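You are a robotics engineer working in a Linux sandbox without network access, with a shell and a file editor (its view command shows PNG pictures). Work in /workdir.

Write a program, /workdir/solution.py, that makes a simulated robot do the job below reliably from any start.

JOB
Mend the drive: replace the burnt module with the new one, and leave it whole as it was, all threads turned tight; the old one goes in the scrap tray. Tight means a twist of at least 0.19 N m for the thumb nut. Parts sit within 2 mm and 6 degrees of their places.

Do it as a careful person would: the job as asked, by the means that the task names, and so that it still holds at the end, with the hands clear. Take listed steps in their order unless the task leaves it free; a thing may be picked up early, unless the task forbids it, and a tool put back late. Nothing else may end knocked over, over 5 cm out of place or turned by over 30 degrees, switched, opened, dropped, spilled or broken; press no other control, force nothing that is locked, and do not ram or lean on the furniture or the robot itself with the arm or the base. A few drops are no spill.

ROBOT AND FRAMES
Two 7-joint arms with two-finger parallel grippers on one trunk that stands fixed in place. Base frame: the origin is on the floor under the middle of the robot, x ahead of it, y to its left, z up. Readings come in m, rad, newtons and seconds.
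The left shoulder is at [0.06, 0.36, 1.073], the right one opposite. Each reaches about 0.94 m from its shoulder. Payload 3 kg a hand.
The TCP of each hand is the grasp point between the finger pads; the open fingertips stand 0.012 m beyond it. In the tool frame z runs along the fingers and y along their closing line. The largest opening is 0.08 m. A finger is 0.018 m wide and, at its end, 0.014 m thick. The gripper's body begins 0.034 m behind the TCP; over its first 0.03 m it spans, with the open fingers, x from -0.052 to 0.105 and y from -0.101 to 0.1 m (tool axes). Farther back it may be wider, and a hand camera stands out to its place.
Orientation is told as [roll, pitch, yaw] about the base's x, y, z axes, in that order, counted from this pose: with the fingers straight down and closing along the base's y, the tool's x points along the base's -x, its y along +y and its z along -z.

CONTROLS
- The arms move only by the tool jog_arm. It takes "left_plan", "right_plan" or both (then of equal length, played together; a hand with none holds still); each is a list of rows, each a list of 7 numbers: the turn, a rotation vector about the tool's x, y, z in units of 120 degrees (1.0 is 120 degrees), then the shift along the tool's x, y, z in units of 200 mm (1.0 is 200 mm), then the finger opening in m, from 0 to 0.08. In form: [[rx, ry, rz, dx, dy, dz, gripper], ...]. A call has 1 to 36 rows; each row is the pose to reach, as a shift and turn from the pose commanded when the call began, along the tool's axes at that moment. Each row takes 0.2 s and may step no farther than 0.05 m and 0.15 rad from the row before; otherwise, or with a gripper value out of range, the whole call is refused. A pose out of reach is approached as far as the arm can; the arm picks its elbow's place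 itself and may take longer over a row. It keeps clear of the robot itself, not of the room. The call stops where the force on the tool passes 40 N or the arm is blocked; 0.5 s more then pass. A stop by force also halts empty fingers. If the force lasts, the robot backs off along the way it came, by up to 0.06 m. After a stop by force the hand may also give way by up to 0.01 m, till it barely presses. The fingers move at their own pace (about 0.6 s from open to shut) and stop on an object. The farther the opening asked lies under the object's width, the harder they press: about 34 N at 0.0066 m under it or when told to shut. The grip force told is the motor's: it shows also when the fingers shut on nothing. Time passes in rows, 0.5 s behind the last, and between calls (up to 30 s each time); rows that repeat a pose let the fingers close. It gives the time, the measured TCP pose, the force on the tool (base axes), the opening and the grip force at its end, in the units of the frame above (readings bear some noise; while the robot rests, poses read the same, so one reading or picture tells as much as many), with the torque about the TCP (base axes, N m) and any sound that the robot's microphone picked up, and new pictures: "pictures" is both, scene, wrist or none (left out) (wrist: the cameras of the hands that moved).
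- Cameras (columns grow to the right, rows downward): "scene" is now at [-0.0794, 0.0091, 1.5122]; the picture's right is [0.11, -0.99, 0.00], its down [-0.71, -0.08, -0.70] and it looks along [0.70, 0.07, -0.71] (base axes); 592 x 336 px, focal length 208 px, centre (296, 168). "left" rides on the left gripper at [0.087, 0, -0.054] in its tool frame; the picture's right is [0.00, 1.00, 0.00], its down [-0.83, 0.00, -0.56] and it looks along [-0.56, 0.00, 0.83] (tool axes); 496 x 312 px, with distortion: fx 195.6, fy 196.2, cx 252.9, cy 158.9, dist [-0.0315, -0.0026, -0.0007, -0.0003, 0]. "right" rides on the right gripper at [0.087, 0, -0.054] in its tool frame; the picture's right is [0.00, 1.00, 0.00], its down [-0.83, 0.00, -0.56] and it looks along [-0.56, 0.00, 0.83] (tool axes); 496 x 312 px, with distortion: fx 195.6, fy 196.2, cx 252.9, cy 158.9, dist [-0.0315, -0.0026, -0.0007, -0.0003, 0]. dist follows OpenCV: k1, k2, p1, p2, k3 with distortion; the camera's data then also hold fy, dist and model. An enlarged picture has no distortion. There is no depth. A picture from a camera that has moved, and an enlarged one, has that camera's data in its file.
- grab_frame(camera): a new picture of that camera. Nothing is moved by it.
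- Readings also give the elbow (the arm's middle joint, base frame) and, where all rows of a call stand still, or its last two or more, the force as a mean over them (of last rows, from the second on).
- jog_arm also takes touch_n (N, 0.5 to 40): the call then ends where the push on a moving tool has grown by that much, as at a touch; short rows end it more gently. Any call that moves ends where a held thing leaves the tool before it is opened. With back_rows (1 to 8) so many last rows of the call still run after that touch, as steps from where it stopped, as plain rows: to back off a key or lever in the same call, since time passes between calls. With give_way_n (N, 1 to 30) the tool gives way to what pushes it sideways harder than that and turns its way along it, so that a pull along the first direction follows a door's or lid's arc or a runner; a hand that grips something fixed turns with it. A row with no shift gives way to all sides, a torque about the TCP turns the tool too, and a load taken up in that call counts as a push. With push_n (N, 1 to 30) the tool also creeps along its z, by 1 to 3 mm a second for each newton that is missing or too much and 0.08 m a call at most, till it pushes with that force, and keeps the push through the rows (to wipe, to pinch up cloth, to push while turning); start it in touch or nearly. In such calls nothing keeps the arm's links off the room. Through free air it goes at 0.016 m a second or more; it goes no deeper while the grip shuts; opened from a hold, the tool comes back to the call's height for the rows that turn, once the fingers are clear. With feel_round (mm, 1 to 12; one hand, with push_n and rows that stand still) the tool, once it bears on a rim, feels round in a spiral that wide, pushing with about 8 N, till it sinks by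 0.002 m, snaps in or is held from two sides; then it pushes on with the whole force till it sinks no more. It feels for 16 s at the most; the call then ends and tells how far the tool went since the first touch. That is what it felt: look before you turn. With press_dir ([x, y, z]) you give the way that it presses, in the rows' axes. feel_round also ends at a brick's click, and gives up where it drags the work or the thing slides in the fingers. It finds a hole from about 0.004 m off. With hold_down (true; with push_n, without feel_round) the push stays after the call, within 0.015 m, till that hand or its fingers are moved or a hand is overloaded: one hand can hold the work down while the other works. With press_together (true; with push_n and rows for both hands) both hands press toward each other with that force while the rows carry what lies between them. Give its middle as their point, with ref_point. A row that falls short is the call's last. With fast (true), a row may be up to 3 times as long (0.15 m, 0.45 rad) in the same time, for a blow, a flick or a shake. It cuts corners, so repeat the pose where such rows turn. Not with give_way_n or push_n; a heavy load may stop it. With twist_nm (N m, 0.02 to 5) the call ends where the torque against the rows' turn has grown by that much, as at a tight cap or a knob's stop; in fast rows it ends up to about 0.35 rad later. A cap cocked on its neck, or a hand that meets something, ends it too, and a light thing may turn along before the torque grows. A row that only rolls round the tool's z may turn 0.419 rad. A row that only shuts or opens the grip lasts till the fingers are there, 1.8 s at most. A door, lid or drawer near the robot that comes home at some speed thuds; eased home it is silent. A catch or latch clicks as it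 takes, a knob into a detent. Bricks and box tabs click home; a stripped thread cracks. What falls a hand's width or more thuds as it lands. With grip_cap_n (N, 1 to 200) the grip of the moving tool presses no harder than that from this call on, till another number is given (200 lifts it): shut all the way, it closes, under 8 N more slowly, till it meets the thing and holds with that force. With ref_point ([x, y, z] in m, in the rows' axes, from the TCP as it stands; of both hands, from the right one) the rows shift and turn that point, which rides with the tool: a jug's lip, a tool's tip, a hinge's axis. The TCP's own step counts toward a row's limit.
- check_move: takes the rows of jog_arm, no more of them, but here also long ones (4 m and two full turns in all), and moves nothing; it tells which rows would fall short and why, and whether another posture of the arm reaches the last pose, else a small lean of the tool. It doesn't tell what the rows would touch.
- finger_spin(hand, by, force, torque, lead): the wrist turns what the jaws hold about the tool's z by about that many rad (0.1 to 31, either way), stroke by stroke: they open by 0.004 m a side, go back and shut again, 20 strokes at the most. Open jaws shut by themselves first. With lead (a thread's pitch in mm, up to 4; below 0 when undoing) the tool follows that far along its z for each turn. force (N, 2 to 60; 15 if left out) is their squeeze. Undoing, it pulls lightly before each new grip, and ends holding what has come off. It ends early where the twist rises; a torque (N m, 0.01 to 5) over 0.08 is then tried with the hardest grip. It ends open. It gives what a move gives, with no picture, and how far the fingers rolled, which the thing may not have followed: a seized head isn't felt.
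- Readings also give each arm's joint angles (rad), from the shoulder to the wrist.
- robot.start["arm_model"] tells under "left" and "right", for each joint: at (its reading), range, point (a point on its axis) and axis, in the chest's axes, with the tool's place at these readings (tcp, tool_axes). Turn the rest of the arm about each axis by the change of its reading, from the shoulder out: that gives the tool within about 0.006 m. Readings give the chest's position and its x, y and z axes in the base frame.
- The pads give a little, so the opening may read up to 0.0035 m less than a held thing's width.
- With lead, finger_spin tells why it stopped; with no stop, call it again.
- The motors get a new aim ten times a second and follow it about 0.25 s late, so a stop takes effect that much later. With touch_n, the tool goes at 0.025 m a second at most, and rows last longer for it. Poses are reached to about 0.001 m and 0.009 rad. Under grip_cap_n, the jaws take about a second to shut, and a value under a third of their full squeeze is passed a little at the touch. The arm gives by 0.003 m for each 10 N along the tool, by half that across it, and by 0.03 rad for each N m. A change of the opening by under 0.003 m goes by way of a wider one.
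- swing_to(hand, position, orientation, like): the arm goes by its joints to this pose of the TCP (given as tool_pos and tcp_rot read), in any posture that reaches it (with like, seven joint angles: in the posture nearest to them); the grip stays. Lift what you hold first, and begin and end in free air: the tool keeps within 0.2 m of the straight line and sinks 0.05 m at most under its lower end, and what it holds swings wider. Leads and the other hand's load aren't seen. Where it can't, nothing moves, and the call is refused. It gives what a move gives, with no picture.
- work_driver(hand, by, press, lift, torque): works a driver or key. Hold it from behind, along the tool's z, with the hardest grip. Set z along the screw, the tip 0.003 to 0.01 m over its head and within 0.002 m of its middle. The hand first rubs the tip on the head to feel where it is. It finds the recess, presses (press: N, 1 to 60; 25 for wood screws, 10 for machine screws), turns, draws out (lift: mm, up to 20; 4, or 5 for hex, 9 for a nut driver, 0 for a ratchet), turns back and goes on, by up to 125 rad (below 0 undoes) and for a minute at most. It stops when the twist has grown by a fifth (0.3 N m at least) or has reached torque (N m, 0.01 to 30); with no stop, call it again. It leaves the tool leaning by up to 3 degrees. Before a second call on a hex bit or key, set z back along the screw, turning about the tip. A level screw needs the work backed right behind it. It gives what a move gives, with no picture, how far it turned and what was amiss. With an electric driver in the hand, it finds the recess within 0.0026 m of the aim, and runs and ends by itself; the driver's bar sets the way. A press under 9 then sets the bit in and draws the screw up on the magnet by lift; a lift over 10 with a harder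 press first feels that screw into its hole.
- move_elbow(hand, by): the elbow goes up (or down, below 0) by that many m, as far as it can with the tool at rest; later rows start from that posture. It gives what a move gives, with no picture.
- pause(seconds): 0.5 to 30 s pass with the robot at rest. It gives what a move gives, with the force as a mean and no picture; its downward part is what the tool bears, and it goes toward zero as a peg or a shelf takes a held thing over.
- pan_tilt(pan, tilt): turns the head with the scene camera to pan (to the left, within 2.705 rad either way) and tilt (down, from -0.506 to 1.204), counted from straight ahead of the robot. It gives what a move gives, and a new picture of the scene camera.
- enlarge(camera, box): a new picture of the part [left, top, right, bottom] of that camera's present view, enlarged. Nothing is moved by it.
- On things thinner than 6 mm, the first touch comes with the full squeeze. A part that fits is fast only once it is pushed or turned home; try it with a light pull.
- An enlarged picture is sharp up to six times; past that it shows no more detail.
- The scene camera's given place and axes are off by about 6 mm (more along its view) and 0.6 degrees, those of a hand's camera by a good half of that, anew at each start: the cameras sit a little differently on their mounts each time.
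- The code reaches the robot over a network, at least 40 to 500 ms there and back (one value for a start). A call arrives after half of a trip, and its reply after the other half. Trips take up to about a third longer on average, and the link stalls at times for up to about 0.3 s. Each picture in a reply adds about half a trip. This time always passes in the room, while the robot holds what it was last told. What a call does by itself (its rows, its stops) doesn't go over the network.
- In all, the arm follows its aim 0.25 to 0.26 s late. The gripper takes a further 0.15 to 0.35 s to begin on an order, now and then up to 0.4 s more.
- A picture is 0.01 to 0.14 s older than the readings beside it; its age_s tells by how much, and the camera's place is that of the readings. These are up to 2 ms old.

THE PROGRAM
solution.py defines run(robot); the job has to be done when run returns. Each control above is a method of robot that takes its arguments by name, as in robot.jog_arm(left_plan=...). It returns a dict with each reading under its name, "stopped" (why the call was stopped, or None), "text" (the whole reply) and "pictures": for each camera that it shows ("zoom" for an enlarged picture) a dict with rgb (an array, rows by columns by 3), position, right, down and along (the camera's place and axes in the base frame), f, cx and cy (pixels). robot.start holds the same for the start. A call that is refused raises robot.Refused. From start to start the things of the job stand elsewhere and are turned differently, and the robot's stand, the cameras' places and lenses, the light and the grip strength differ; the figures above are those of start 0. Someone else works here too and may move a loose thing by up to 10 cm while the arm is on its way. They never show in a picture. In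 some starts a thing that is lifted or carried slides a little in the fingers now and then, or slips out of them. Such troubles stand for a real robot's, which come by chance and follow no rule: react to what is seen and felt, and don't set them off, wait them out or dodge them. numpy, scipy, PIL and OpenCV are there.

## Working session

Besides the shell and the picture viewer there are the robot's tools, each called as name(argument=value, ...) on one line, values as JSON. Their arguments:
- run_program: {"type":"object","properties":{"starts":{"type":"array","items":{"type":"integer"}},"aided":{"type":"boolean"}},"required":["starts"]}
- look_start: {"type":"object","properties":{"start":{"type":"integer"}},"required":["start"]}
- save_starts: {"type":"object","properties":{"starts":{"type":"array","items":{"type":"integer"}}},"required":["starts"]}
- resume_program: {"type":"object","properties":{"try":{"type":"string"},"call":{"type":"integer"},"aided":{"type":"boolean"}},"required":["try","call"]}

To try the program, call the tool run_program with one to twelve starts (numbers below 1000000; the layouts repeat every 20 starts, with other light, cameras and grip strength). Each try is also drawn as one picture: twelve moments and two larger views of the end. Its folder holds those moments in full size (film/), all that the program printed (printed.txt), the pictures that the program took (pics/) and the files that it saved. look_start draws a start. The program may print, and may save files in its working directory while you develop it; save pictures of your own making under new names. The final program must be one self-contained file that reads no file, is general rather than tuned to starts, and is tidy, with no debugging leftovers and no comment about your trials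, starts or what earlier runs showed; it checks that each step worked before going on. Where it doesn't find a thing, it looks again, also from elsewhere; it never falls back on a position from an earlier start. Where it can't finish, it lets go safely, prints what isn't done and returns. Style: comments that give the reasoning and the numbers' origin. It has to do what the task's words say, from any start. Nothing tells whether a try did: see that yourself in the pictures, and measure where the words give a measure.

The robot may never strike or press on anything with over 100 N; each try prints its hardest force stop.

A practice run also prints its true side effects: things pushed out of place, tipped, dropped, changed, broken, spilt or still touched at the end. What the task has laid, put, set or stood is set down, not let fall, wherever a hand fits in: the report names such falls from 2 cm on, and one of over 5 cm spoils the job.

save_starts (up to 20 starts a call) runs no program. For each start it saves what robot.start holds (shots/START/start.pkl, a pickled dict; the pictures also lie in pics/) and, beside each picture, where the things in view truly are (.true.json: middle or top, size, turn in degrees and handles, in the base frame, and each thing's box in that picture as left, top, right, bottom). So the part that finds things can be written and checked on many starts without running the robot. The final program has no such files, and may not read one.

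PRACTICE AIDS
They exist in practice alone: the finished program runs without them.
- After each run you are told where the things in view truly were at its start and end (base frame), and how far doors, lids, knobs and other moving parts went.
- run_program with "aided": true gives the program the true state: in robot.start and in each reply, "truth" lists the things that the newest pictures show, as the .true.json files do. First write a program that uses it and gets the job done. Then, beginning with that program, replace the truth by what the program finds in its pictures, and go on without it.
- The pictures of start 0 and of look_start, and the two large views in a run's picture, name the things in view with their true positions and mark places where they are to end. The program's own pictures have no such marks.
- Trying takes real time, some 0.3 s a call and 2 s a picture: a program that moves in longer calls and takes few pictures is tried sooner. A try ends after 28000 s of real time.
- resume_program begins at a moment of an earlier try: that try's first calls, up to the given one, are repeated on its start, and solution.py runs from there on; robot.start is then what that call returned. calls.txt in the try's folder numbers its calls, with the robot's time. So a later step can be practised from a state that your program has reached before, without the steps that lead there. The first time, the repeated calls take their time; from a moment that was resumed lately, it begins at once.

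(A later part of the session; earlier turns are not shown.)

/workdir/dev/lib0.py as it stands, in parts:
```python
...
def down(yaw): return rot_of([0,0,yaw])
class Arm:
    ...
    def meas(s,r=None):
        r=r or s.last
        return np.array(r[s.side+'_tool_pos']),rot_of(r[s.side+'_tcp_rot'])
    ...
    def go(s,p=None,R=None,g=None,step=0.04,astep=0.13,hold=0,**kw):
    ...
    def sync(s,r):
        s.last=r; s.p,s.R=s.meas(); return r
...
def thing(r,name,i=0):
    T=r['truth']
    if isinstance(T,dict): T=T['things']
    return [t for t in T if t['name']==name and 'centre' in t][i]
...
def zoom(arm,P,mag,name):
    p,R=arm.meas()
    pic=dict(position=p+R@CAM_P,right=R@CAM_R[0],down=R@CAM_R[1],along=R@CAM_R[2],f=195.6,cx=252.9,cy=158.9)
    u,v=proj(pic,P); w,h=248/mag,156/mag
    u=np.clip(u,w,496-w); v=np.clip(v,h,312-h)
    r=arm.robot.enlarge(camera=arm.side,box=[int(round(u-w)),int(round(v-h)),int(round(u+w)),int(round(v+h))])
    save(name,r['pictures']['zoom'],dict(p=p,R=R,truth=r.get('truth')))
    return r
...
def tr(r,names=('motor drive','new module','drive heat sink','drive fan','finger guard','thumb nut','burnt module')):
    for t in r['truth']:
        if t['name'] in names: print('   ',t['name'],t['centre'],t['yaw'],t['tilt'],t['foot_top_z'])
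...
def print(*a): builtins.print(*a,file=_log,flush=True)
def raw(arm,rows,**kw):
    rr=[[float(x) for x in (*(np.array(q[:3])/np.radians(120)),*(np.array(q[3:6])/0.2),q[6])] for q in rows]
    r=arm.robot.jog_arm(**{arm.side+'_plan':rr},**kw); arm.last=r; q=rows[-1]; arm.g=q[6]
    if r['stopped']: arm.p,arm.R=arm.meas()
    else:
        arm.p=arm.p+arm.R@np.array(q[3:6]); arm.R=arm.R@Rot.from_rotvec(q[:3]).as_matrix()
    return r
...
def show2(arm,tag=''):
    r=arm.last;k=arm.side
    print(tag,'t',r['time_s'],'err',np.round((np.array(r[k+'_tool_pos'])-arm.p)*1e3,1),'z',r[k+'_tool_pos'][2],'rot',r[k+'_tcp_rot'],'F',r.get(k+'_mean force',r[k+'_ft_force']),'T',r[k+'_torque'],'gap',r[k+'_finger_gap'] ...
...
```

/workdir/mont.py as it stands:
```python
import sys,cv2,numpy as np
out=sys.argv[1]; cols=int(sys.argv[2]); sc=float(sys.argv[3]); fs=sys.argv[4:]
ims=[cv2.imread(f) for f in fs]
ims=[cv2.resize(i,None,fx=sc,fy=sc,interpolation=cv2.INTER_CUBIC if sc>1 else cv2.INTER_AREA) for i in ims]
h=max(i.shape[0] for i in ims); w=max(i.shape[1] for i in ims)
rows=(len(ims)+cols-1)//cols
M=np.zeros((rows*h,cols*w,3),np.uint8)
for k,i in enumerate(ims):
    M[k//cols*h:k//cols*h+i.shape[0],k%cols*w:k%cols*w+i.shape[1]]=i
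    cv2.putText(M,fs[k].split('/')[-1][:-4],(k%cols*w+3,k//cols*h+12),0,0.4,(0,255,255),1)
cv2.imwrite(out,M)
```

View /workdir/v/a.png

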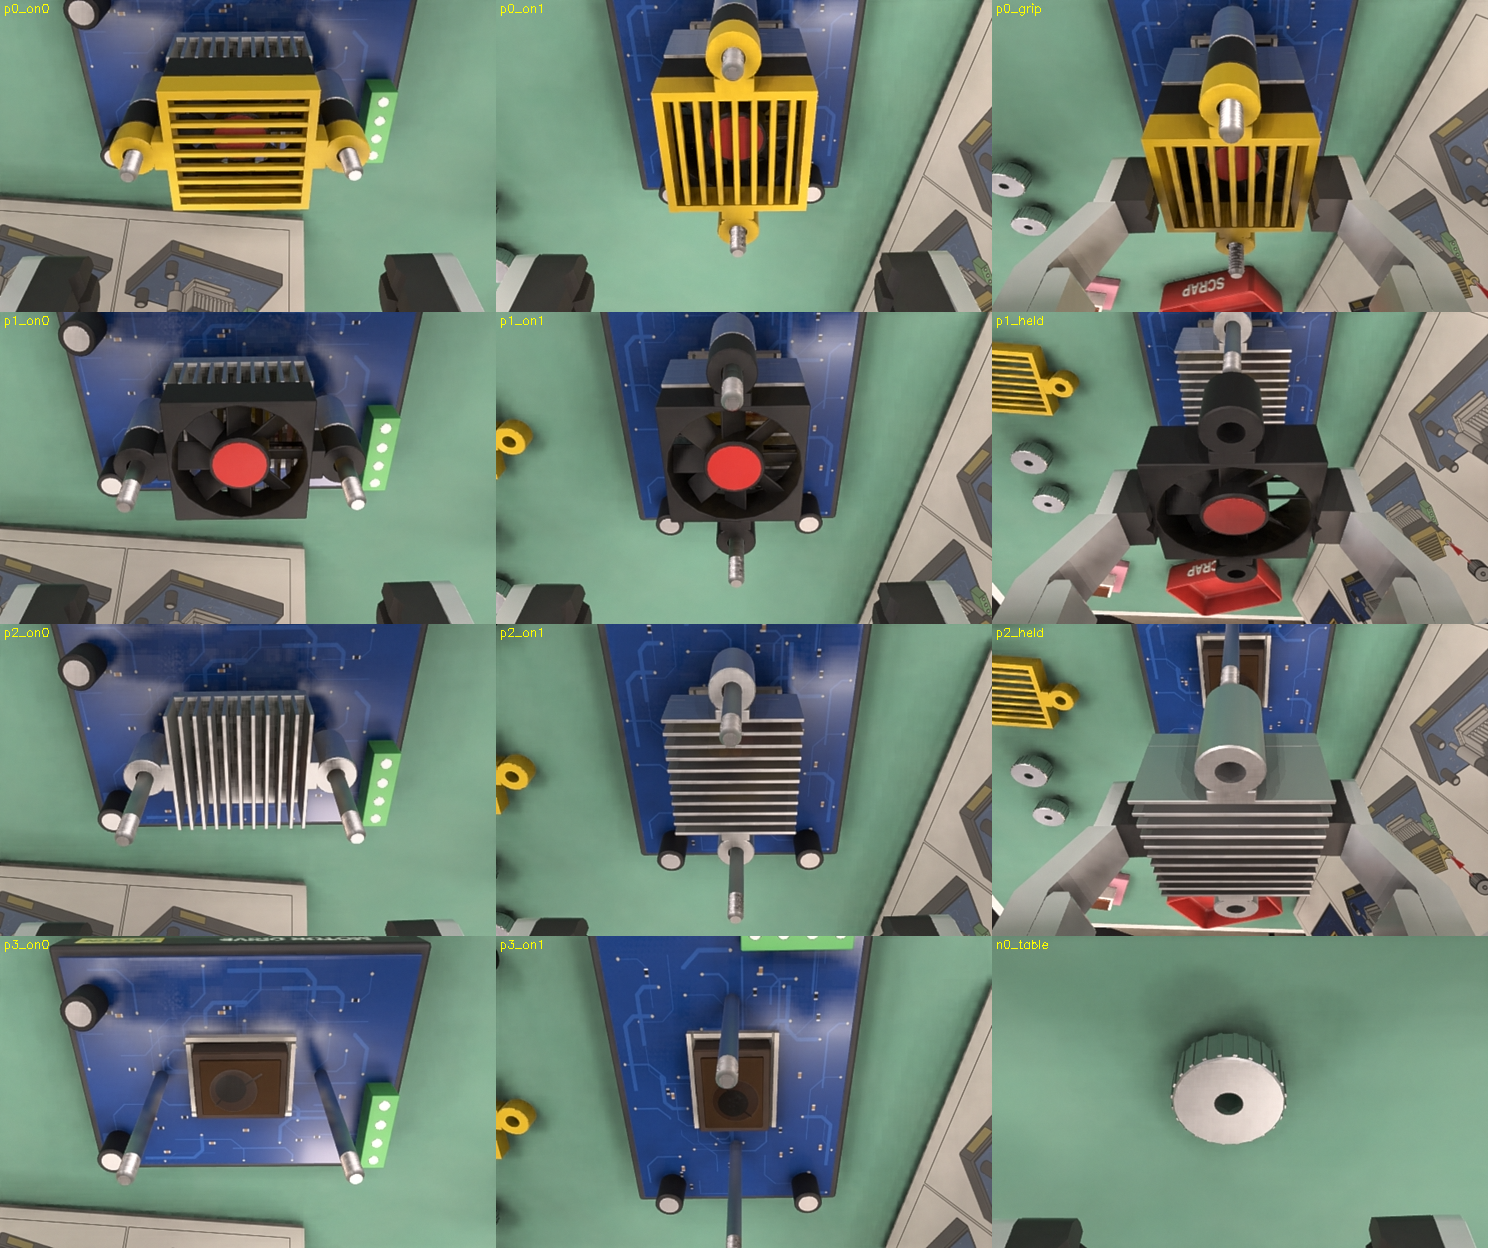

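```bash
cd /workdir; cat > dev/e10.py <<'EOF'
def fine(L,p,R,n=2):
    L.go(p,R,step=0.01,hold=1)
    for k in range(n):
        pm,Rm=L.meas(); e=p-pm
        if np.abs(e).max()<0.0005: break
        L.go(L.p+e)
def lean(yaw,t): return down(yaw)@Rot.from_rotvec([0,-np.radians(t),0]).as_matrix()
def run(robot):
    L=Arm(robot,'left')
    c=np.array([0.7657,0.139,0.]); yaw=np.radians(-129)
    Z=np.array([0,0,1.])
    for opt in (2,1):
        if opt==2:
            y=yaw+np.pi/2; R=lean(y,17); x=down(y)[:,0]
            tip=c+x*0.0142+Z*0.7675; p=tip-R[:,2]*0.012; g=0.047
        else:
            y=yaw+np.pi; R=lean(y,15); x=down(y)[:,0]
            p=c-x*0.008+Z*0.782; g=0.042
        L.go(p+Z*0.09,R,g=g); fine(L,p+Z*0.06,R)
        L.go(L.p-Z*0.04,step=0.01,touch_n=4); show2(L,'down1')
        fine(L,p+Z*0.015,R); L.go(L.p-Z*0.015,step=0.003,touch_n=4,hold=1); show2(L,'at')
        zoom(L,c+Z*0.77,2.5,f'o{opt}_at')
        L.go(g=0.0); L.go(hold=2); show2(L,'grip'); p0=L.meas()[0]
        tr(zoom(L,c+Z*0.77,2.5,f'o{opt}_grip'),('burnt module','motor drive'))
        for k in range(4):
            L.go(L.p+Z*0.0015,hold=2); show2(L,'lift')
        L.go(L.p+Z*0.004,hold=2); show2(L,'lift')
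        tr(zoom(L,c+Z*0.775,2.5,f'o{opt}_held'),('burnt module','motor drive'))
        u=np.array([np.cos(yaw),np.sin(yaw),0]); v=np.cross(Z,u)
        for off in ([0.001,0],[0.002,0],[-0.001,0],[-0.002,0],[0,0.001],[0,0.002],[0,-0.001],[0,-0.002],[0,0]) if opt==2 else ([0,0],):
            q=p0+u*off[0]+v*off[1]
            fine(L,q+Z*0.008,R); e=L.meas()[0]-p0; print('   over',np.round([e@u*1e3,e@v*1e3,e[2]*1e3],1))
            L.go(L.p-Z*0.011,step=0.002,touch_n=3); e=L.meas()[0]-p0; print('   off',off,np.round([e@u*1e3,e@v*1e3,e[2]*1e3],1)); show2(L,'touch')
            if off!=[0,0]: L.go(L.p+Z*0.006)
        L.go(g=g); L.go(L.p+Z*0.07,step=0.02)
        L.go(c+Z*0.88,down(yaw+np.pi/2))
        tr(zoom(L,c+Z*0.77,2.5,f'o{opt}_after'),('burnt module','motor drive'))
EOF
cat dev/lib0.py dev/e10.py > solution.py
```

```text
(no output)
```

resume_program(try="runs/007_start3", call=123, aided=true)

```text
start 3: the program ran to its end; ended at 312 s after 83 calls; force stops 0; side effects: none; picture: runs/013_start3/film.png
truly, at the start (base frame, m): motor drive middle [0.768, 0.138, 0.787], turned -129.0 degrees; new module middle [0.445, 0.008, 0.755], turned -60.0 degrees; drive heat sink middle [0.768, 0.138, 0.786], turned -129.0 degrees; drive fan middle [0.768, 0.138, 0.805], turned -129.0 degrees; finger guard middle [0.768, 0.138, 0.818], turned -129.0 degrees; thumb nut middle [0.791, 0.166, 0.83], turned -129.0 degrees; thumb nut middle [0.746, 0.11, 0.83], turned -129.0 degrees; scrap tray top [0.558, -0.093, 0.744], turned 166.0 degrees; scrap tray middle [0.558, -0.093, 0.752], turned 166.0 degrees; spares plate middle [0.445, 0.008, 0.744], turned -150.0 degrees; motor drive leaflet middle [0.798, -0.119, 0.873], turned -135.0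 degrees
truly, at the end (base frame, m): motor drive middle [0.766, 0.139, 0.787], turned -129.0 degrees; new module middle [0.445, 0.008, 0.755], turned -60.0 degrees; drive heat sink middle [0.748, 0.33, 0.752], turned -45.0 degrees; drive fan middle [0.688, 0.272, 0.747], turned -45.0 degrees; finger guard middle [0.633, 0.216, 0.745], turned -45.0 degrees; thumb nut middle [0.544, 0.127, 0.747], turned -132.0 degrees; thumb nut middle [0.583, 0.166, 0.747], turned -138.0 degrees; burnt module middle [0.766, 0.139, 0.767], turned -129.0 degrees; scrap tray top [0.558, -0.093, 0.744], turned 166.0 degrees; mini reel middle [0.919, 0.285, 0.793], turned -135.0 degrees; mini reel middle [0.943, 0.309, 0.793], turned -135.0 degrees; motor drive leaflet middle [0.798, -0.119, 0.873], turned -135.0 degrees; placer nozzle middle [0.868, 0.371, 0.769], turned -135.0 degrees; mini reel middle [0.967, 0.333, 0.793], turned -135.0 degrees; reel stand middle [0.933, 0.343, 0.751], turned -135.0 degrees; placer nozzle middle [0.904, 0.408, 0.769], turned -135.0 degrees
```

```bash
cd /workdir; d=runs/013_start3; sed -e 's/rot \[[^]]*\]//; s/q \[[^]]*\]//; s/stopped in row.*got/TOUCH/' $d/log.txt | grep -v ^STOPPED; python mont.py v/a.png 3 1.0 $d/o2_at.png $d/o2_held.png $d/o2_after.png $d/o1_at.png $d/o1_held.png $d/o1_after.png
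```

```text
down1 t 228.2 err [0.6 0.4 0.5] z 0.7987  F [0.8, 0.4, -0.3] T [-0.01, -0.01, 0.0] gap 0.0467 0.1  None []
at t 231.8 err [-0.4  0.9  0.4] z 0.7785  F [0.6, -0.5, 0.1] T [0.02, -0.01, 0.01] gap 0.0467 0.1  None []
grip t 234.6 err [0.  0.9 0.7] z 0.7788  F [0.38, -0.21, 0.24] T [-0.02, -0.02, 0.02] gap 0.0388 36.8  None []
    motor drive [0.766, 0.139, 0.787] -129.0 0 [0.74, 0.833]
    burnt module [0.765, 0.139, 0.767] -129.0 0 [0.76, 0.774]
lift t 235.8 err [ 0.6  0.6 -0.1] z 0.7795  F [0.56, 1.38, -0.59] T [0.05, 0.02, -0.02] gap 0.0388 37.0  None []
lift t 237.0 err [0.  1.1 0.3] z 0.7814  F [1.58, 1.7, -0.89] T [0.05, -0.01, 0.04] gap 0.0388 36.8  None []
lift t 238.2 err [0.1 0.4 0.5] z 0.7831  F [-0.27, -0.35, -0.1] T [0.02, -0.01, 0.02] gap 0.0388 37.2  None []
lift t 239.3 err [0.  0.3 0. ] z 0.7841  F [0.36, -0.09, -0.45] T [0.01, -0.01, 0.02] gap 0.0388 37.4  None []
lift t 240.5 err [0.1 0.2 0.5] z 0.7886  F [0.24, -0.11, -0.36] T [0.03, 0.04, 0.02] gap 0.0388 36.8  None []
    motor drive [0.766, 0.139, 0.787] -129.0 0 [0.74, 0.833]
    burnt module [0.765, 0.138, 0.777] -129.0 0 [0.77, 0.784]
   over [ 1.  -0.5  8.5]
   off [0.001, 0] [-0.2  0.4  2.5]
touch t 243.3 err [0. 0. 0.] z 0.7813  F [0.9, -0.5, -1.5] T [0.04, 0.0, -0.01] gap 0.0388 36.8  TOUCH []
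   over [ 2.2 -0.4  8.3]
   off [0.002, 0] [ 2.8 -0.7  3.9]
touch t 246.5 err [0. 0. 0.] z 0.7827  F [-0.1, -0.4, 0.8] T [-0.04, 0.0, -0.03] gap 0.0388 36.8  TOUCH []
   over [-1.5 -0.1  7.8]
   off [-0.001, 0] [-1.   0.4  3. ]
touch t 250.7 err [0. 0. 0.] z 0.7818  F [0.2, 0.4, 0.1] T [-0.02, -0.01, -0.02] gap 0.0388 37.2  TOUCH []
   over [-1.7  0.4  7.9]
   off [-0.002, 0] [-1.5  0.1  3.2]
touch t 255.5 err [0. 0. 0.] z 0.782  F [-0.3, -0.9, 0.2] T [0.01, -0.02, 0.01] gap 0.0388 37.0  TOUCH []
   over [0.2 0.5 8.4]
   off [0, 0.001] [-0.7  0.7  3.2]
touch t 258.8 err [0. 0. 0.] z 0.782  F [-0.7, 0.5, 1.0] T [-0.02, 0.0, 0.0] gap 0.0388 37.0  TOUCH []
   over [0.5 1.9 8.3]
   off [0, 0.002] [-0.1  2.8  3.9]
touch t 261.9 err [0. 0. 0.] z 0.7827  F [-0.4, -0.1, -0.1] T [-0.03, -0.03, 0.02] gap 0.0388 36.8  TOUCH []
   over [-1.1 -0.9  7.8]
   off [0, -0.001] [-0.4 -0.3  2.8]
touch t 266.8 err [0. 0. 0.] z 0.7816  F [1.7, -2.3, -0.4] T [0.02, 0.03, 0.05] gap 0.0388 36.4  TOUCH []
   over [-0.6 -2.1  8.6]
   off [0, -0.002] [-0.6 -2.   4.1]
touch t 271.6 err [0. 0. 0.] z 0.7829  F [0.3, 0.6, -0.3] T [-0.01, 0.01, -0.03] gap 0.0388 37.2  TOUCH []
   over [0.1 1.  8. ]
   off [0, 0] [-0.3  0.5  3. ]
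touch t 276.3 err [0. 0. 0.] z 0.7818  F [-0.7, 1.4, -0.4] T [-0.02, 0.04, 0.0] gap 0.0388 37.3  TOUCH []
    motor drive [0.766, 0.139, 0.787] -129.0 0 [0.74, 0.833]
    burnt module [0.765, 0.139, 0.767] -129.0 0 [0.76, 0.774]
down1 t 288.5 err [-0.2 -0.4  0.8] z 0.803  F [-0.5, 0.2, -0.1] T [-0.05, -0.02, 0.0] gap 0.0418 0.1  None []
at t 292.9 err [-0.4 -1.   0.7] z 0.7818  F [0.5, -0.3, -0.3] T [0.02, 0.0, -0.02] gap 0.0418 0.0  None []
grip t 295.9 err [-0.4 -1.   0.6] z 0.7817  F [-0.09, -0.02, 0.17] T [-0.01, -0.01, 0.02] gap 0.031 37.1  None []
    motor drive [0.766, 0.139, 0.787] -129.0 0 [0.74, 0.833]
    burnt module [0.765, 0.139, 0.767] -129.0 0 [0.76, 0.774]
lift t 297.1 err [-0.5 -0.8  0.1] z 0.7827  F [-0.18, 0.23, -0.49] T [-0.01, 0.02, 0.0] gap 0.031 36.6  None []
lift t 298.3 err [-0.9 -0.4  0.4] z 0.7845  F [-0.16, 0.03, -0.68] T [-0.02, 0.0, -0.01] gap 0.031 37.2  None []
lift t 299.6 err [-0.7 -1.1  0.8] z 0.7864  F [0.19, -0.18, -0.45] T [-0.01, 0.01, 0.0] gap 0.031 37.2  None []
lift t 300.8 err [ 0.1 -0.3  0.2] z 0.7873  F [0.13, -0.13, -0.26] T [-0.01, -0.01, 0.02] gap 0.031 36.7  None []
lift t 301.9 err [ 0.1 -0.3  0.3] z 0.7914  F [-0.14, 0.0, -0.09] T [-0.01, 0.0, 0.01] gap 0.031 37.2  None []
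    motor drive [0.766, 0.139, 0.787] -129.0 0 [0.74, 0.833]
    burnt module [0.766, 0.139, 0.777] -129.0 0 [0.77, 0.784]
   over [-0.5 -0.4  7.9]
   off [0, 0] [-0.4  0.3  3.3]
touch t 306.1 err [0. 0. 0.] z 0.785  F [-0.8, 0.9, -0.2] T [0.02, 0.01, -0.02] gap 0.031 36.8  TOUCH []
    motor drive [0.766, 0.139, 0.787] -129.0 0 [0.74, 0.833]
    burnt module [0.766, 0.139, 0.767] -129.0 0 [0.76, 0.774]
```

View /workdir/v/a.png

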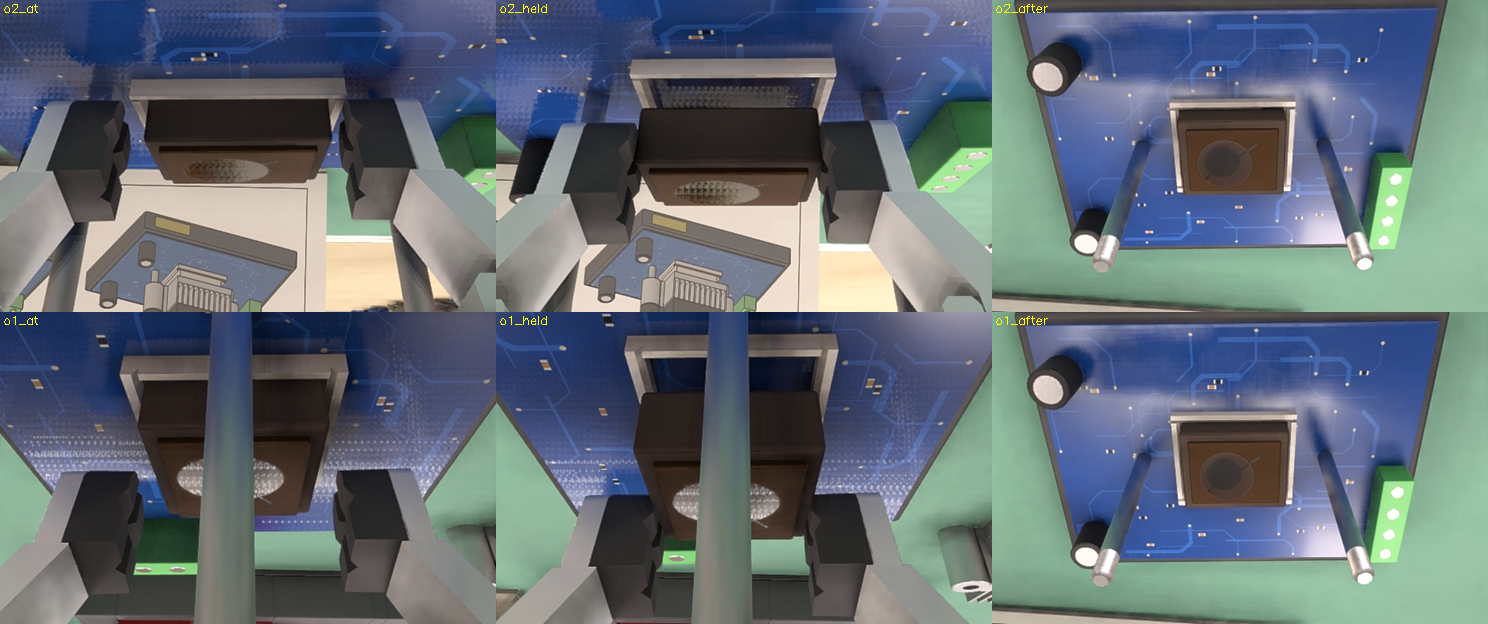

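```bash
cd /workdir; cat > dev/e11.py <<'EOF'
def fine(L,p,R,n=2):
    L.go(p,R,step=0.01,hold=1)
    for k in range(n):
        pm,Rm=L.meas(); e=p-pm
        if np.abs(e).max()<0.0005: break
        L.go(L.p+e)
def lean(yaw,t): return down(yaw)@Rot.from_rotvec([0,-np.radians(t),0]).as_matrix()
def txt(r): print('      TEXT',[l for l in r['text'].split('\n') if not l.startswith(('right_','left_','chest','head','time'))])
def run(robot):
    L=Arm(robot,'left')
    c=np.array([0.7657,0.139,0.]); yaw=np.radians(-129)
    Z=np.array([0,0,1.])
    y=yaw+np.pi/2; R=lean(y,17); x=down(y)[:,0]
    tip=c+x*0.0142+Z*0.7665; p=tip-R[:,2]*0.012; g=0.047
    L.go(p+Z*0.09,R,g=g); fine(L,p+Z*0.06,R)
    L.go(L.p-Z*0.04,step=0.01,touch_n=4)
    fine(L,p+Z*0.015,R); L.go(L.p-Z*0.015,step=0.003,touch_n=4,hold=1); show2(L,'at')
    L.go(g=0.0); L.go(hold=2); show2(L,'grip'); p0=L.meas()[0]
    L.go(L.p+Z*0.008,step=0.002)
    u=np.array([np.cos(yaw),np.sin(yaw),0]); v=np.cross(Z,u)
    def rel(tag):
        e=L.meas()[0]-p0; print('   ',tag,np.round([e@u*1e3,e@v*1e3,e[2]*1e3],1)); show2(L,'      ')
    for mode,off in (('plain',[0,0]),('plain',[0.001,0.001]),('give',[0,0]),('give',[0.001,-0.001]),('feel',[0,0]),('feel',[0.002,0]),('feel',[-0.0015,-0.002]),('feel',[0,0.002])):
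        q=p0+u*off[0]+v*off[1]; print(mode,off)
        fine(L,q+Z*0.006,R); rel('over')
        if mode=='plain':
            L.go(L.p-Z*0.008,step=0.001,touch_n=10); rel('end')
        elif mode=='give':
            r=raw(L,[[0,0,0,0,0,0,0.0]]*10,push_n=8,give_way_n=1.5,press_dir=[float(a) for a in L.R.T@-Z]); L.sync(r); rel('end'); txt(r)
        else:
            r=raw(L,[[0,0,0,0,0,0,0.0]]*3,push_n=8,feel_round=3,press_dir=[float(a) for a in L.R.T@-Z]); L.sync(r); rel('end'); txt(r)
        tr(zoom(L,c+Z*0.77,2.5,f'x'),('burnt module','motor drive'))
        L.go(L.p+Z*0.007,step=0.002)
EOF
cat dev/lib0.py dev/e11.py > solution.py
```

```text
(no output)
```

resume_program(try="runs/007_start3", call=123, aided=true)

```text
start 3: the program ran to its end; ended at 308 s after 53 calls; force stops 0; side effects: wj module burnt is still touched; picture: runs/014_start3/film.png
truly, at the start (base frame, m): motor drive middle [0.768, 0.138, 0.787], turned -129.0 degrees; new module middle [0.445, 0.008, 0.755], turned -60.0 degrees; drive heat sink middle [0.768, 0.138, 0.786], turned -129.0 degrees; drive fan middle [0.768, 0.138, 0.805], turned -129.0 degrees; finger guard middle [0.768, 0.138, 0.818], turned -129.0 degrees; thumb nut middle [0.791, 0.166, 0.83], turned -129.0 degrees; thumb nut middle [0.746, 0.11, 0.83], turned -129.0 degrees; scrap tray top [0.558, -0.093, 0.744], turned 166.0 degrees; scrap tray middle [0.558, -0.093, 0.752], turned 166.0 degrees; spares plate middle [0.445, 0.008, 0.744], turned -150.0 degrees; motor drive leaflet middle [0.798, -0.119, 0.873], turned -135.0 degrees
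truly, at the end (base frame, m): motor drive middle [0.764, 0.136, 0.787], turned -131.0 degrees; new module middle [0.445, 0.008, 0.755], turned -60.0 degrees; drive heat sink middle [0.748, 0.33, 0.752], turned -45.0 degrees; drive fan middle [0.688, 0.272, 0.747], turned -45.0 degrees; finger guard middle [0.633, 0.216, 0.745], turned -45.0 degrees; thumb nut middle [0.544, 0.127, 0.747], turned -132.0 degrees; thumb nut middle [0.583, 0.166, 0.747], turned -138.0 degrees; burnt module middle [0.763, 0.136, 0.775], turned -133.0 degrees; scrap tray top [0.558, -0.093, 0.744], turned 166.0 degrees; mini reel middle [0.919, 0.285, 0.793], turned -135.0 degrees; mini reel middle [0.943, 0.309, 0.793], turned -135.0 degrees; motor drive leaflet middle [0.798, -0.119, 0.873], turned -135.0 degrees; reel stand middle [0.933, 0.343, 0.751], turned -135.0 degrees; mini reel middle [0.967, 0.333, 0.793], turned -135.0 degrees; scrap tray middle [0.558, -0.093, 0.752], turned 166.0 degrees; mini reel middle [0.991, 0.357, 0.793], turned -135.0 degrees
```

```bash
cd /workdir; cat > lg.sh <<'EOF'
#!/bin/bash
sed -e 's/rot \[[^]]*\]//; s/q \[[^]]*\]//; s/stopped in row.*as the tool got/TOUCH/' $1/log.txt | grep -v ^STOPPED
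EOF
chmod +x lg.sh; ./lg.sh runs/014_start3
```

```text
at t 231.6 err [0.1 0.5 0.9] z 0.7785  F [-1.0, -0.4, -0.4] T [0.02, -0.02, 0.01] gap 0.0467 0.1  None []
grip t 234.3 err [-0.   0.5 -0. ] z 0.7776  F [0.19, 0.12, 0.08] T [-0.01, -0.02, 0.01] gap 0.039 37.3  None []
plain [0, 0]
    over [ 0.3 -0.   4.7]
       t 238.3 err [-0.3  0.7  0.1] z 0.7823  F [0.8, 0.3, -0.9] T [0.03, 0.02, 0.01] gap 0.039 36.4  None []
    end [ 0.7  0.1 -0.1]
       t 240.7 err [-0.5  0.3  3.3] z 0.7775  F [-0.4, 1.2, 4.0] T [-0.04, 0.08, -0.02] gap 0.039 36.9  None []
    motor drive [0.766, 0.139, 0.787] -129.0 0 [0.74, 0.833]
    burnt module [0.765, 0.139, 0.767] -129.0 0 [0.76, 0.774]
plain [0.001, 0.001]
    over [0.8 1.4 6. ]
       t 243.9 err [0.6 0.8 0.3] z 0.7836  F [0.2, 0.0, 0.1] T [0.05, -0.01, 0.04] gap 0.039 37.1  None []
    end [0.6 0.2 0. ]
       t 246.2 err [-0.2  1.7  2.3] z 0.7776  F [2.0, 2.2, 1.1] T [0.0, -0.02, 0.02] gap 0.039 36.8  None []
    motor drive [0.766, 0.139, 0.787] -129.0 0 [0.74, 0.833]
    burnt module [0.765, 0.139, 0.767] -129.0 0 [0.76, 0.774]
give [0, 0]
    over [ 0.6 -0.1  5.5]
       t 249.4 err [-0.9  0.3  0.3] z 0.7831  F [0.3, -1.0, -0.3] T [0.0, 0.0, -0.02] gap 0.039 36.6  None []
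    end [0.5 0.3 0.2]
       t 252.0 err [0. 0. 0.] z 0.7778  F [-1.25, 0.59, 6.07] T [-0.07, 0.13, -0.05] gap 0.039 36.9  None []
      TEXT ["left joints allow a turn about the tool's z of: [3.84, -3.142]"]
    motor drive [0.766, 0.139, 0.787] -129.0 0 [0.74, 0.833]
    burnt module [0.765, 0.139, 0.767] -129.0 0 [0.76, 0.774]
give [0.001, -0.001]
    over [ 0.6 -0.3  6.1]
       t 255.9 err [-1.5  0.4 -5.7] z 0.7837  F [-1.5, -0.6, -0.5] T [0.01, -0.01, -0.04] gap 0.039 36.7  None []
    end [ 0.7 -1.4  0.1]
       t 258.5 err [0. 0. 0.] z 0.7777  F [-2.05, 0.72, 5.34] T [0.12, -0.01, 0.09] gap 0.039 36.4  None []
      TEXT ["left joints allow a turn about the tool's z of: [3.84, -3.142]"]
    motor drive [0.764, 0.14, 0.787] -129.0 0 [0.74, 0.833]
    burnt module [0.764, 0.14, 0.767] -129.0 0 [0.76, 0.774]
feel [0, 0]
    over [-0.4 -0.1  6.8]
       t 262.6 err [-0.8  0.2 -4.5] z 0.7844  F [0.5, 0.2, -0.5] T [-0.01, 0.01, -0.01] gap 0.039 37.0  None []
    end [ 2.1 -2.4  0.1]
       t 270.3 err [0. 0. 0.] z 0.7777  F [-0.52, -0.6, 6.81] T [0.07, 0.0, 0.02] gap 0.039 36.9  stopped in row 3 (left hand): it sank and bears again, or is held from two sides; the commanded pose is now the measured one []
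      TEXT ["left joints allow a turn about the tool's z of: [3.84, -3.142]", 'the left tool went since the first touch: [-0.0033, -0.0003, -0.0034]', 'stopped in row 3 (left hand): it sank and bears again, or is held from two sides; the commanded pose is now the measured one']
    motor drive [0.762, 0.139, 0.787] -129.0 0 [0.74, 0.833]
    burnt module [0.762, 0.14, 0.767] -129.0 1 [0.76, 0.774]
feel [0.002, 0]
    over [1.9 0.  5.5]
       t 272.7 err [ 0.1  0.1 -0.5] z 0.7831  F [-2.5, 0.7, 0.0] T [0.04, 0.0, 0.11] gap 0.039 37.5  None []
    end [ 3.9 -3.9  0. ]
       t 280.5 err [0. 0. 0.] z 0.7776  F [-2.49, 0.96, 6.94] T [-0.03, 0.05, -0.03] gap 0.039 37.5  stopped in row 3 (left hand): it sank and bears again, or is held from two sides; the commanded pose is now the measured one []
      TEXT ["left joints allow a turn about the tool's z of: [3.84, -3.142]", 'the left tool went since the first touch: [-0.0041, 0.0007, -0.0052]', 'stopped in row 3 (left hand): it sank and bears again, or is held from two sides; the commanded pose is now the measured one']
    motor drive [0.761, 0.138, 0.787] -129.0 0 [0.74, 0.833]
    burnt module [0.76, 0.139, 0.769] -129.0 7 [0.76, 0.778]
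feel [-0.0015, -0.002]
    over [-1.5 -2.5  6.4]
       t 283.7 err [ 0.9  0.7 -0.5] z 0.784  F [-0.2, 0.3, 1.1] T [0.04, 0.0, -0.01] gap 0.039 36.5  None []
    end [ 5.1 -2.5  0.2]
       t 297.3 err [0. 0. 0.] z 0.7778  F [-0.71, 0.85, 7.19] T [0.05, -0.03, -0.13] gap 0.039 36.9  stopped in row 3 (left hand): it sank and bears again, or is held from two sides; the commanded pose is now the measured one []
      TEXT ["left joints allow a turn about the tool's z of: [3.84, -3.142]", 'the left tool went since the first touch: [-0.0046, -0.0049, -0.0037]', 'stopped in row 3 (left hand): it sank and bears again, or is held from two sides; the commanded pose is now the measured one']
    motor drive [0.761, 0.137, 0.787] -129.0 0 [0.74, 0.833]
    burnt module [0.761, 0.137, 0.769] -127.0 7 [0.76, 0.778]
feel [0, 0.002]
    over [-0.7  2.1  6. ]
       t 301.2 err [ 0.1  2.2 -0.5] z 0.7836  F [-4.6, 3.3, 0.4] T [0.04, -0.01, 0.15] gap 0.039 36.8  None []
    end [2.7 0.2 0.3]
       t 306.6 err [0. 0. 0.] z 0.7779  F [-2.91, 1.96, 6.41] T [0.0, 0.05, 0.0] gap 0.039 36.7  stopped in row 3 (left hand): it sank and bears again, or is held from two sides; the commanded pose is now the measured one []
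      TEXT ["left joints allow a turn about the tool's z of: [3.665, -3.142]", 'the left tool went since the first touch: [-0.0036, -0.0013, -0.0057]', 'stopped in row 3 (left hand): it sank and bears again, or is held from two sides; the commanded pose is now the measured one']
    motor drive [0.764, 0.136, 0.787] -131.0 0 [0.74, 0.833]
    burnt module [0.763, 0.136, 0.769] -133.0 6 [0.76, 0.777]
```

```bash
cd /workdir; cat >> dev/lib0.py <<'EOF'
def fine(L,p,R,n=2):
    L.go(p,R,step=0.01,hold=1)
    for k in range(n):
        pm,Rm=L.meas(); e=p-pm
        if np.abs(e).max()<0.0005: break
        L.go(L.p+e)
def lean(yaw,t): return down(yaw)@Rot.from_rotvec([0,-np.radians(t),0]).as_matrix()
def txt(r): print('      TEXT',[l for l in r['text'].split('\n') if not l.startswith(('right_','left_','left joints','chest','head','time'))])
Z=np.array([0,0,1.])
def flat(p): return np.array([p[0],p[1],0.])
EOF
cat > dev/e12.py <<'EOF'
def run(robot):
    L=Arm(robot,'left')
    c=np.array([0.7657,0.139,0.]); yaw=np.radians(-129); u=np.array([np.cos(yaw),np.sin(yaw),0])
    def mpose(c,y,zb):
        R=lean(y,17); tip=flat(c)+down(y)[:,0]*0.0142+Z*(zb+0.0068); return tip-R[:,2]*0.012,R
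    def pick(p,R,g,h):
        L.go(p+Z*h,R,g=g); fine(L,p+Z*0.015,R); L.go(L.p-Z*0.015,step=0.004,touch_n=6,hold=1); show2(L,'at')
        L.go(g=0.0); L.go(hold=1); show2(L,'grip'); return L.meas()[0]-p
    y=yaw+np.pi/2; p,R=mpose(c,y,0.76)
    pick(p,R,0.047,0.09); L.go(L.p+Z*0.01,step=0.004); L.go(L.p+Z*0.075)
    zoom(L,L.p,2.0,'burnt_held')
    t=np.array([0.558,-0.093,0.]); y=np.radians(166-270+0); p,R=mpose(t,y,0.744)
    L.go(p+Z*0.1,R); L.go(p+Z*0.008); L.go(p-Z*0.004,step=0.003,touch_n=4); show2(L,'tray'); L.go(g=0.047); L.go(L.p+Z*0.06)
    L.go(t+Z*0.88,down(-0.8)); tr(zoom(L,t+Z*0.75,1.5,'tray'),('burnt module','scrap tray'))
    m=np.array([0.445,0.008,0.]); y=np.radians(-60+90)
    L.go(m+Z*0.84,down(y),g=0.07); tr(zoom(L,m+Z*0.76,2.5,'new_table'),('new module',))
    p,R=mpose(m,y,0.748); e=pick(p,R,0.05,0.06); L.go(L.p+Z*0.01,step=0.004); L.go(L.p+Z*0.10)
    tr(zoom(L,L.p,2.0,'new_held'),('new module',))
    y=yaw+np.pi/2; p,R=mpose(c,y,0.76)
    L.go(p+Z*0.10,R); tr(zoom(L,L.p-Z*0.02,1.5,'new_over'),('new module',)); fine(L,p+Z*0.06,R); L.go(L.p-Z*0.045,step=0.01,touch_n=4)
    fine(L,p+Z*0.007,R); L.go(L.p-Z*0.009,step=0.0015,touch_n=10); show2(L,'seat'); print(L.meas()[0]-p)
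    L.go(g=0.047); L.go(L.p+Z*0.07,step=0.02)
    for name,s,h,tag in (('drive heat sink',[0.748,0.33],0.020,'sink'),('drive fan',[0.688,0.272],0.0135,'fan'),('finger guard',[0.633,0.216],0.0135,'guard')):
        zb={'sink':0.774,'fan':0.798,'guard':0.813}[tag]
        L.go(c+Z*0.88,down(yaw+np.pi/2),g=0.07,hold=1); r=zoom(L,c+Z*0.78,1.5,tag+'_before'); tr(r)
        s=flat(s); R=down(-np.pi/4)
        L.go(s+Z*0.88,R); L.go(s+Z*0.83,R,hold=1); tr(zoom(L,s+Z*0.75,2,tag+'_table'),(name,))
        pick(s+Z*(0.74+h),R,0.065,0.06); L.go(L.p+Z*0.01,step=0.004); L.go(L.p+Z*0.11)
        r=zoom(L,L.p,1.6,tag+'_held'); tr(r,(name,)); t=thing(r,name); pm,Rm=L.meas(); off=Rm.T@(np.array(t['centre'])-pm); print(off)
        R=down(yaw+np.pi); p=c-flat(R@[off[0],0,0])
        L.go(p+Z*(0.85+h),R); fine(L,p+Z*(0.838+h),R); show2(L,'over'); tr(zoom(L,L.p,1.3,tag+'_over'),(name,'motor drive'))
        L.go(L.p-Z*0.014,step=0.002,touch_n=8); show2(L,'enter')
        L.go([L.p[0],L.p[1],zb+h-0.002],step=0.004,touch_n=8); show2(L,'seat'); print(L.meas()[0][2]-zb-h)
        L.go(g=0.07); L.go(L.p+Z*0.06,step=0.02)
    L.go(c+Z*0.88,down(yaw+np.pi/2),g=0.07,hold=1); r=zoom(L,c+Z*0.8,1.5,'nut_before'); tr(r)
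    s=flat([0.583,0.166]); R=down(-np.pi/4)
    L.go(s+Z*0.88,R); L.go(s+Z*0.82,R,hold=1); tr(zoom(L,s+Z*0.75,3,'nut_table'),('thumb nut',))
    pick(s+Z*0.7545,R,0.04,0.04); L.go(L.p+Z*0.11,g=0.019); tr(zoom(L,L.p,3,'nut_held'),('thumb nut',))
    L.go(c-u*0.036+Z*0.865,down(1.2)); fine(L,c-u*0.036+Z*0.853,L.R); tr(zoom(L,L.p-Z*0.01,2.5,'nut_over'),('thumb nut',)); show2(L,'over')
EOF
cat dev/lib0.py dev/e12.py > solution.py
```

```text
(no output)
```

resume_program(try="runs/007_start3", call=123, aided=true)

```text
start 3: the program crashed; ended at 244 s after 17 calls; force stops 0; side effects: none; picture: runs/015_start3/film.png
truly, at the start (base frame, m): motor drive middle [0.768, 0.138, 0.787], turned -129.0 degrees; new module middle [0.445, 0.008, 0.755], turned -60.0 degrees; drive heat sink middle [0.768, 0.138, 0.786], turned -129.0 degrees; drive fan middle [0.768, 0.138, 0.805], turned -129.0 degrees; finger guard middle [0.768, 0.138, 0.818], turned -129.0 degrees; thumb nut middle [0.791, 0.166, 0.83], turned -129.0 degrees; thumb nut middle [0.746, 0.11, 0.83], turned -129.0 degrees; scrap tray top [0.558, -0.093, 0.744], turned 166.0 degrees; scrap tray middle [0.558, -0.093, 0.752], turned 166.0 degrees; spares plate middle [0.445, 0.008, 0.744], turned -150.0 degrees; motor drive leaflet middle [0.798, -0.119, 0.873], turned -135.0 degrees
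truly, at the end (base frame, m): motor drive middle [0.766, 0.139, 0.787], turned -129.0 degrees; new module middle [0.445, 0.008, 0.755], turned -60.0 degrees; drive heat sink middle [0.748, 0.33, 0.752], turned -45.0 degrees; drive fan middle [0.688, 0.272, 0.747], turned -45.0 degrees; finger guard middle [0.633, 0.216, 0.745], turned -45.0 degrees; thumb nut middle [0.544, 0.127, 0.747], turned -132.0 degrees; thumb nut middle [0.583, 0.166, 0.747], turned -138.0 degrees; burnt module middle [0.558, -0.093, 0.751], turned 166.0 degrees; scrap tray top [0.558, -0.093, 0.744], turned 166.0 degrees; scrap tray middle [0.558, -0.093, 0.752], turned 166.0 degrees; spares plate middle [0.445, 0.008, 0.744], turned -150.0 degrees; motor drive leaflet middle [0.798, -0.119, 0.873], turned -135.0 degrees
Traceback (most recent call last):
  File "solution.py", line 103, in run
    L.go(t+Z*0.88,down(-0.8)); tr(zoom(L,t+Z*0.75,1.5,'tray'),('burnt module','scrap tray'))
                               ~~^^^^^^^^^^^^^^^^^^^^^^^^^^^^^^^^^^^^^^^^^^^^^^^^^^^^^^^^^^^
  File "solution.py", line 62, in tr
    if t['name'] in names: print('   ',t['name'],t['centre'],t['yaw'],t['tilt'],t['foot_top_z'])
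                                                 ~^^^^^^^^^^
KeyError: 'centre'
```

```bash
cd /workdir; d=runs/015_start3; ./lg.sh $d | cut -c1-150; tail -3 $d/calls.txt; python mont.py v/a.png 4 0.8 $d/{burnt_held,tray,new_table,new_held,new_over,sink_before,sink_table,sink_held,sink_over,fan_table,fan_over,guard_table,guard_over,nut_before,nut_held,nut_over}.png
```

```text
at t 229.1 err [0.1 0.3 1.3] z 0.7797  F [0.5, -0.6, 0.6] T [-0.01, 0.01, 0.01] gap 0.0467 0.0  None []
grip t 231.5 err [-0.   0.2  1.3] z 0.7797  F [-0.19, 0.01, 0.18] T [0.0, 0.01, -0.03] gap 0.0388 37.3  None []
tray t 239.1 err [0. 0. 0.] z 0.7638  F [-0.5, -0.8, 1.0] T [0.02, -0.04, 0.02] gap 0.0388 37.2  TOUCH []
    burnt module [0.558, -0.093, 0.751] 166.0 0 [0.744, 0.758]
138 241.4 s jog_arm
139 243.7 s jog_arm
140 243.8 s enlarge[ WARN:0@0.014] global loadsave.cpp:275 findDecoder imread_('runs/015_start3/new_table.png'): can't open/read file: check file path/integrity
[ WARN:0@0.014] global loadsave.cpp:275 findDecoder imread_('runs/015_start3/new_held.png'): can't open/read file: check file path/integrity
[ WARN:0@0.014] global loadsave.cpp:275 findDecoder imread_('runs/015_start3/new_over.png'): can't open/read file: check file path/integrity
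[ WARN:0@0.014] global loadsave.cpp:275 findDecoder imread_('runs/015_start3/sink_before.png'): can't open/read file: check file path/integrity
[ WARN:0@0.014] global loadsave.cpp:275 findDecoder imread_('runs/015_start3/sink_table.png'): can't open/read file: check file path/integrity
[ WARN:0@0.014] global loadsave.cpp:275 findDecoder imread_('runs/015_start3/sink_held.png'): can't open/read file: check file path/integrity
[ WARN:0@0.014] global loadsave.cpp:275 findDecoder imread_('runs/015_start3/sink_over.png'): can't open/read file: check file path/integrity
[ WARN:0@0.014] global loadsave.cpp:275 findDecoder imread_('runs/015_start3/fan_table.png'): can't open/read file: check file path/integrity
[ WARN:0@0.014] global loadsave.cpp:275 findDecoder imread_('runs/015_start3/fan_over.png'): can't open/read file: check file path/integrity
[ WARN:0@0.014] global loadsave.cpp:275 findDecoder imread_('runs/015_start3/guard_table.png'): can't open/read file: check file path/integrity
[ WARN:0@0.014] global loadsave.cpp:275 findDecoder imread_('runs/015_start3/guard_over.png'): can't open/read file: check file path/integrity
[ WARN:0@0.014] global loadsave.cpp:275 findDecoder imread_('runs/015_start3/nut_before.png'): can't open/read file: check file path/integrity
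[ WARN:0@0.014] global loadsave.cpp:275 findDecoder imread_('runs/015_start3/nut_held.png'): can't open/read file: check file path/integrity
[ WARN:0@0.014] global loadsave.cpp:275 findDecoder imread_('runs/015_start3/nut_over.png'): can't open/read file: check file path/integrity
Traceback (most recent call last):
  File "/workdir/mont.py", line 4, in <module>
    ims=[cv2.resize(i,None,fx=sc,fy=sc,interpolation=cv2.INTER_CUBIC if sc>1 else cv2.INTER_AREA) for i in ims]
         ~~~~~~~~~~^^^^^^^^^^^^^^^^^^^^^^^^^^^^^^^^^^^^^^^^^^^^^^^^^^^^^^^^^^^^^^^^^^^^^^^^^^^^^^
cv2.error: OpenCV(4.12.0) /io/opencv/modules/imgproc/src/resize.cpp:4208: error: (-215:Assertion failed) !ssize.empty() in function 'resize'
```

View /workdir/v/a.png

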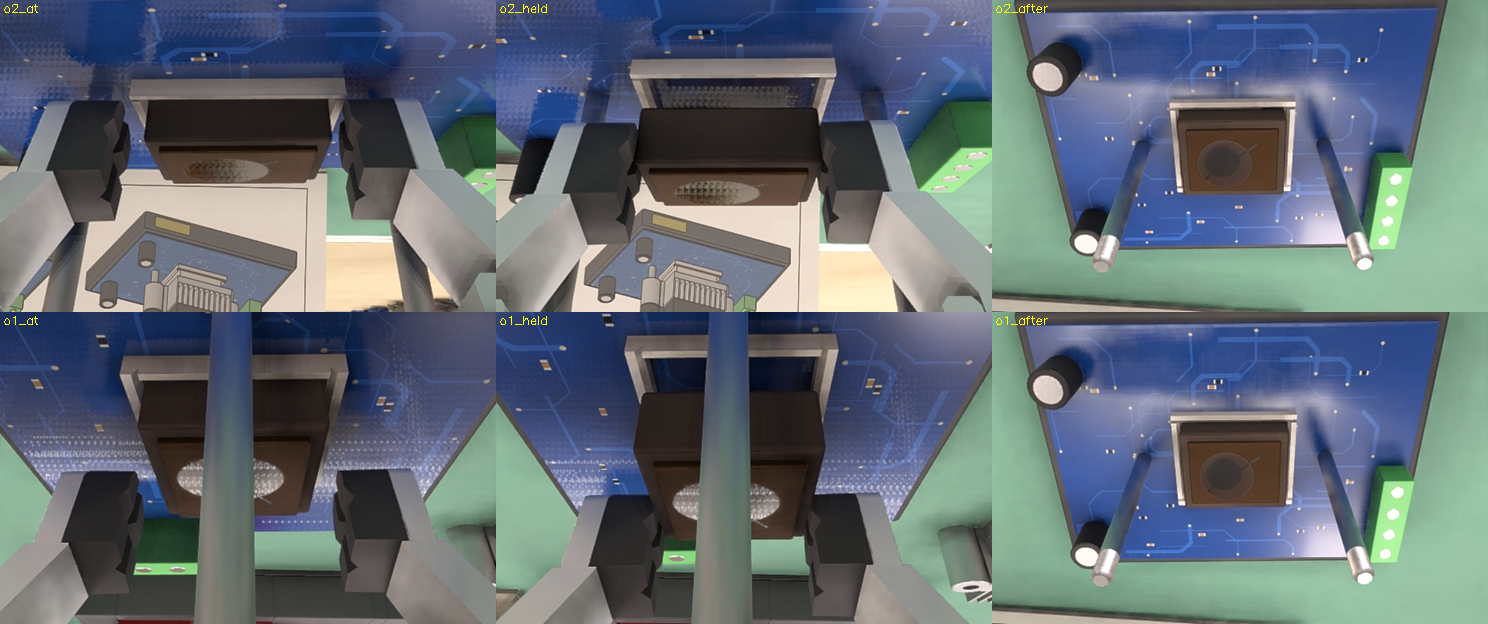

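```bash
cd /workdir; sed -i "s/if t\['name'\] in names: print/if t['name'] in names and 'centre' in t: print/" dev/lib0.py; cat dev/lib0.py dev/e12.py > solution.py
```

```text
(no output)
```

resume_program(try="runs/007_start3", call=123, aided=true)

```text
start 3: the program ran to its end; ended at 384 s after 128 calls; force stops 1, the hardest at 40 N; side effects: wj drive nut1 is still touched; picture: runs/016_start3/film.png
truly, at the start (base frame, m): motor drive middle [0.768, 0.138, 0.787], turned -129.0 degrees; new module middle [0.445, 0.008, 0.755], turned -60.0 degrees; drive heat sink middle [0.768, 0.138, 0.786], turned -129.0 degrees; drive fan middle [0.768, 0.138, 0.805], turned -129.0 degrees; finger guard middle [0.768, 0.138, 0.818], turned -129.0 degrees; thumb nut middle [0.791, 0.166, 0.83], turned -129.0 degrees; thumb nut middle [0.746, 0.11, 0.83], turned -129.0 degrees; scrap tray top [0.558, -0.093, 0.744], turned 166.0 degrees; scrap tray middle [0.558, -0.093, 0.752], turned 166.0 degrees; spares plate middle [0.445, 0.008, 0.744], turned -150.0 degrees; motor drive leaflet middle [0.798, -0.119, 0.873], turned -135.0 degrees
truly, at the end (base frame, m): motor drive middle [0.766, 0.139, 0.787], turned -129.0 degrees; new module middle [0.489, -0.024, 0.751], turned -69.0 degrees; drive heat sink middle [0.766, 0.139, 0.776], turned 51.0 degrees; drive fan middle [0.766, 0.139, 0.795], turned 51.0 degrees; finger guard middle [0.765, 0.139, 0.808], turned 51.0 degrees; thumb nut middle [0.544, 0.127, 0.747], turned -132.0 degrees; thumb nut middle [0.789, 0.166, 0.846], turned -24.0 degrees; burnt module middle [0.558, -0.092, 0.751], turned 166.0 degrees; scrap tray top [0.558, -0.093, 0.744], turned 166.0 degrees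; mini reel middle [0.919, 0.285, 0.793], turned -135.0 degrees; mini reel middle [0.943, 0.309, 0.793], turned -135.0 degrees; placer nozzle middle [0.868, 0.371, 0.769], turned -135.0 degrees; reel stand middle [0.933, 0.343, 0.751], turned -135.0 degrees; mini reel middle [0.967, 0.333, 0.793], turned -135.0 degrees; placer nozzle middle [0.904, 0.408, 0.769], turned -135.0 degrees; motor drive leaflet middle [0.798, -0.119, 0.873], turned -135.0 degrees
```

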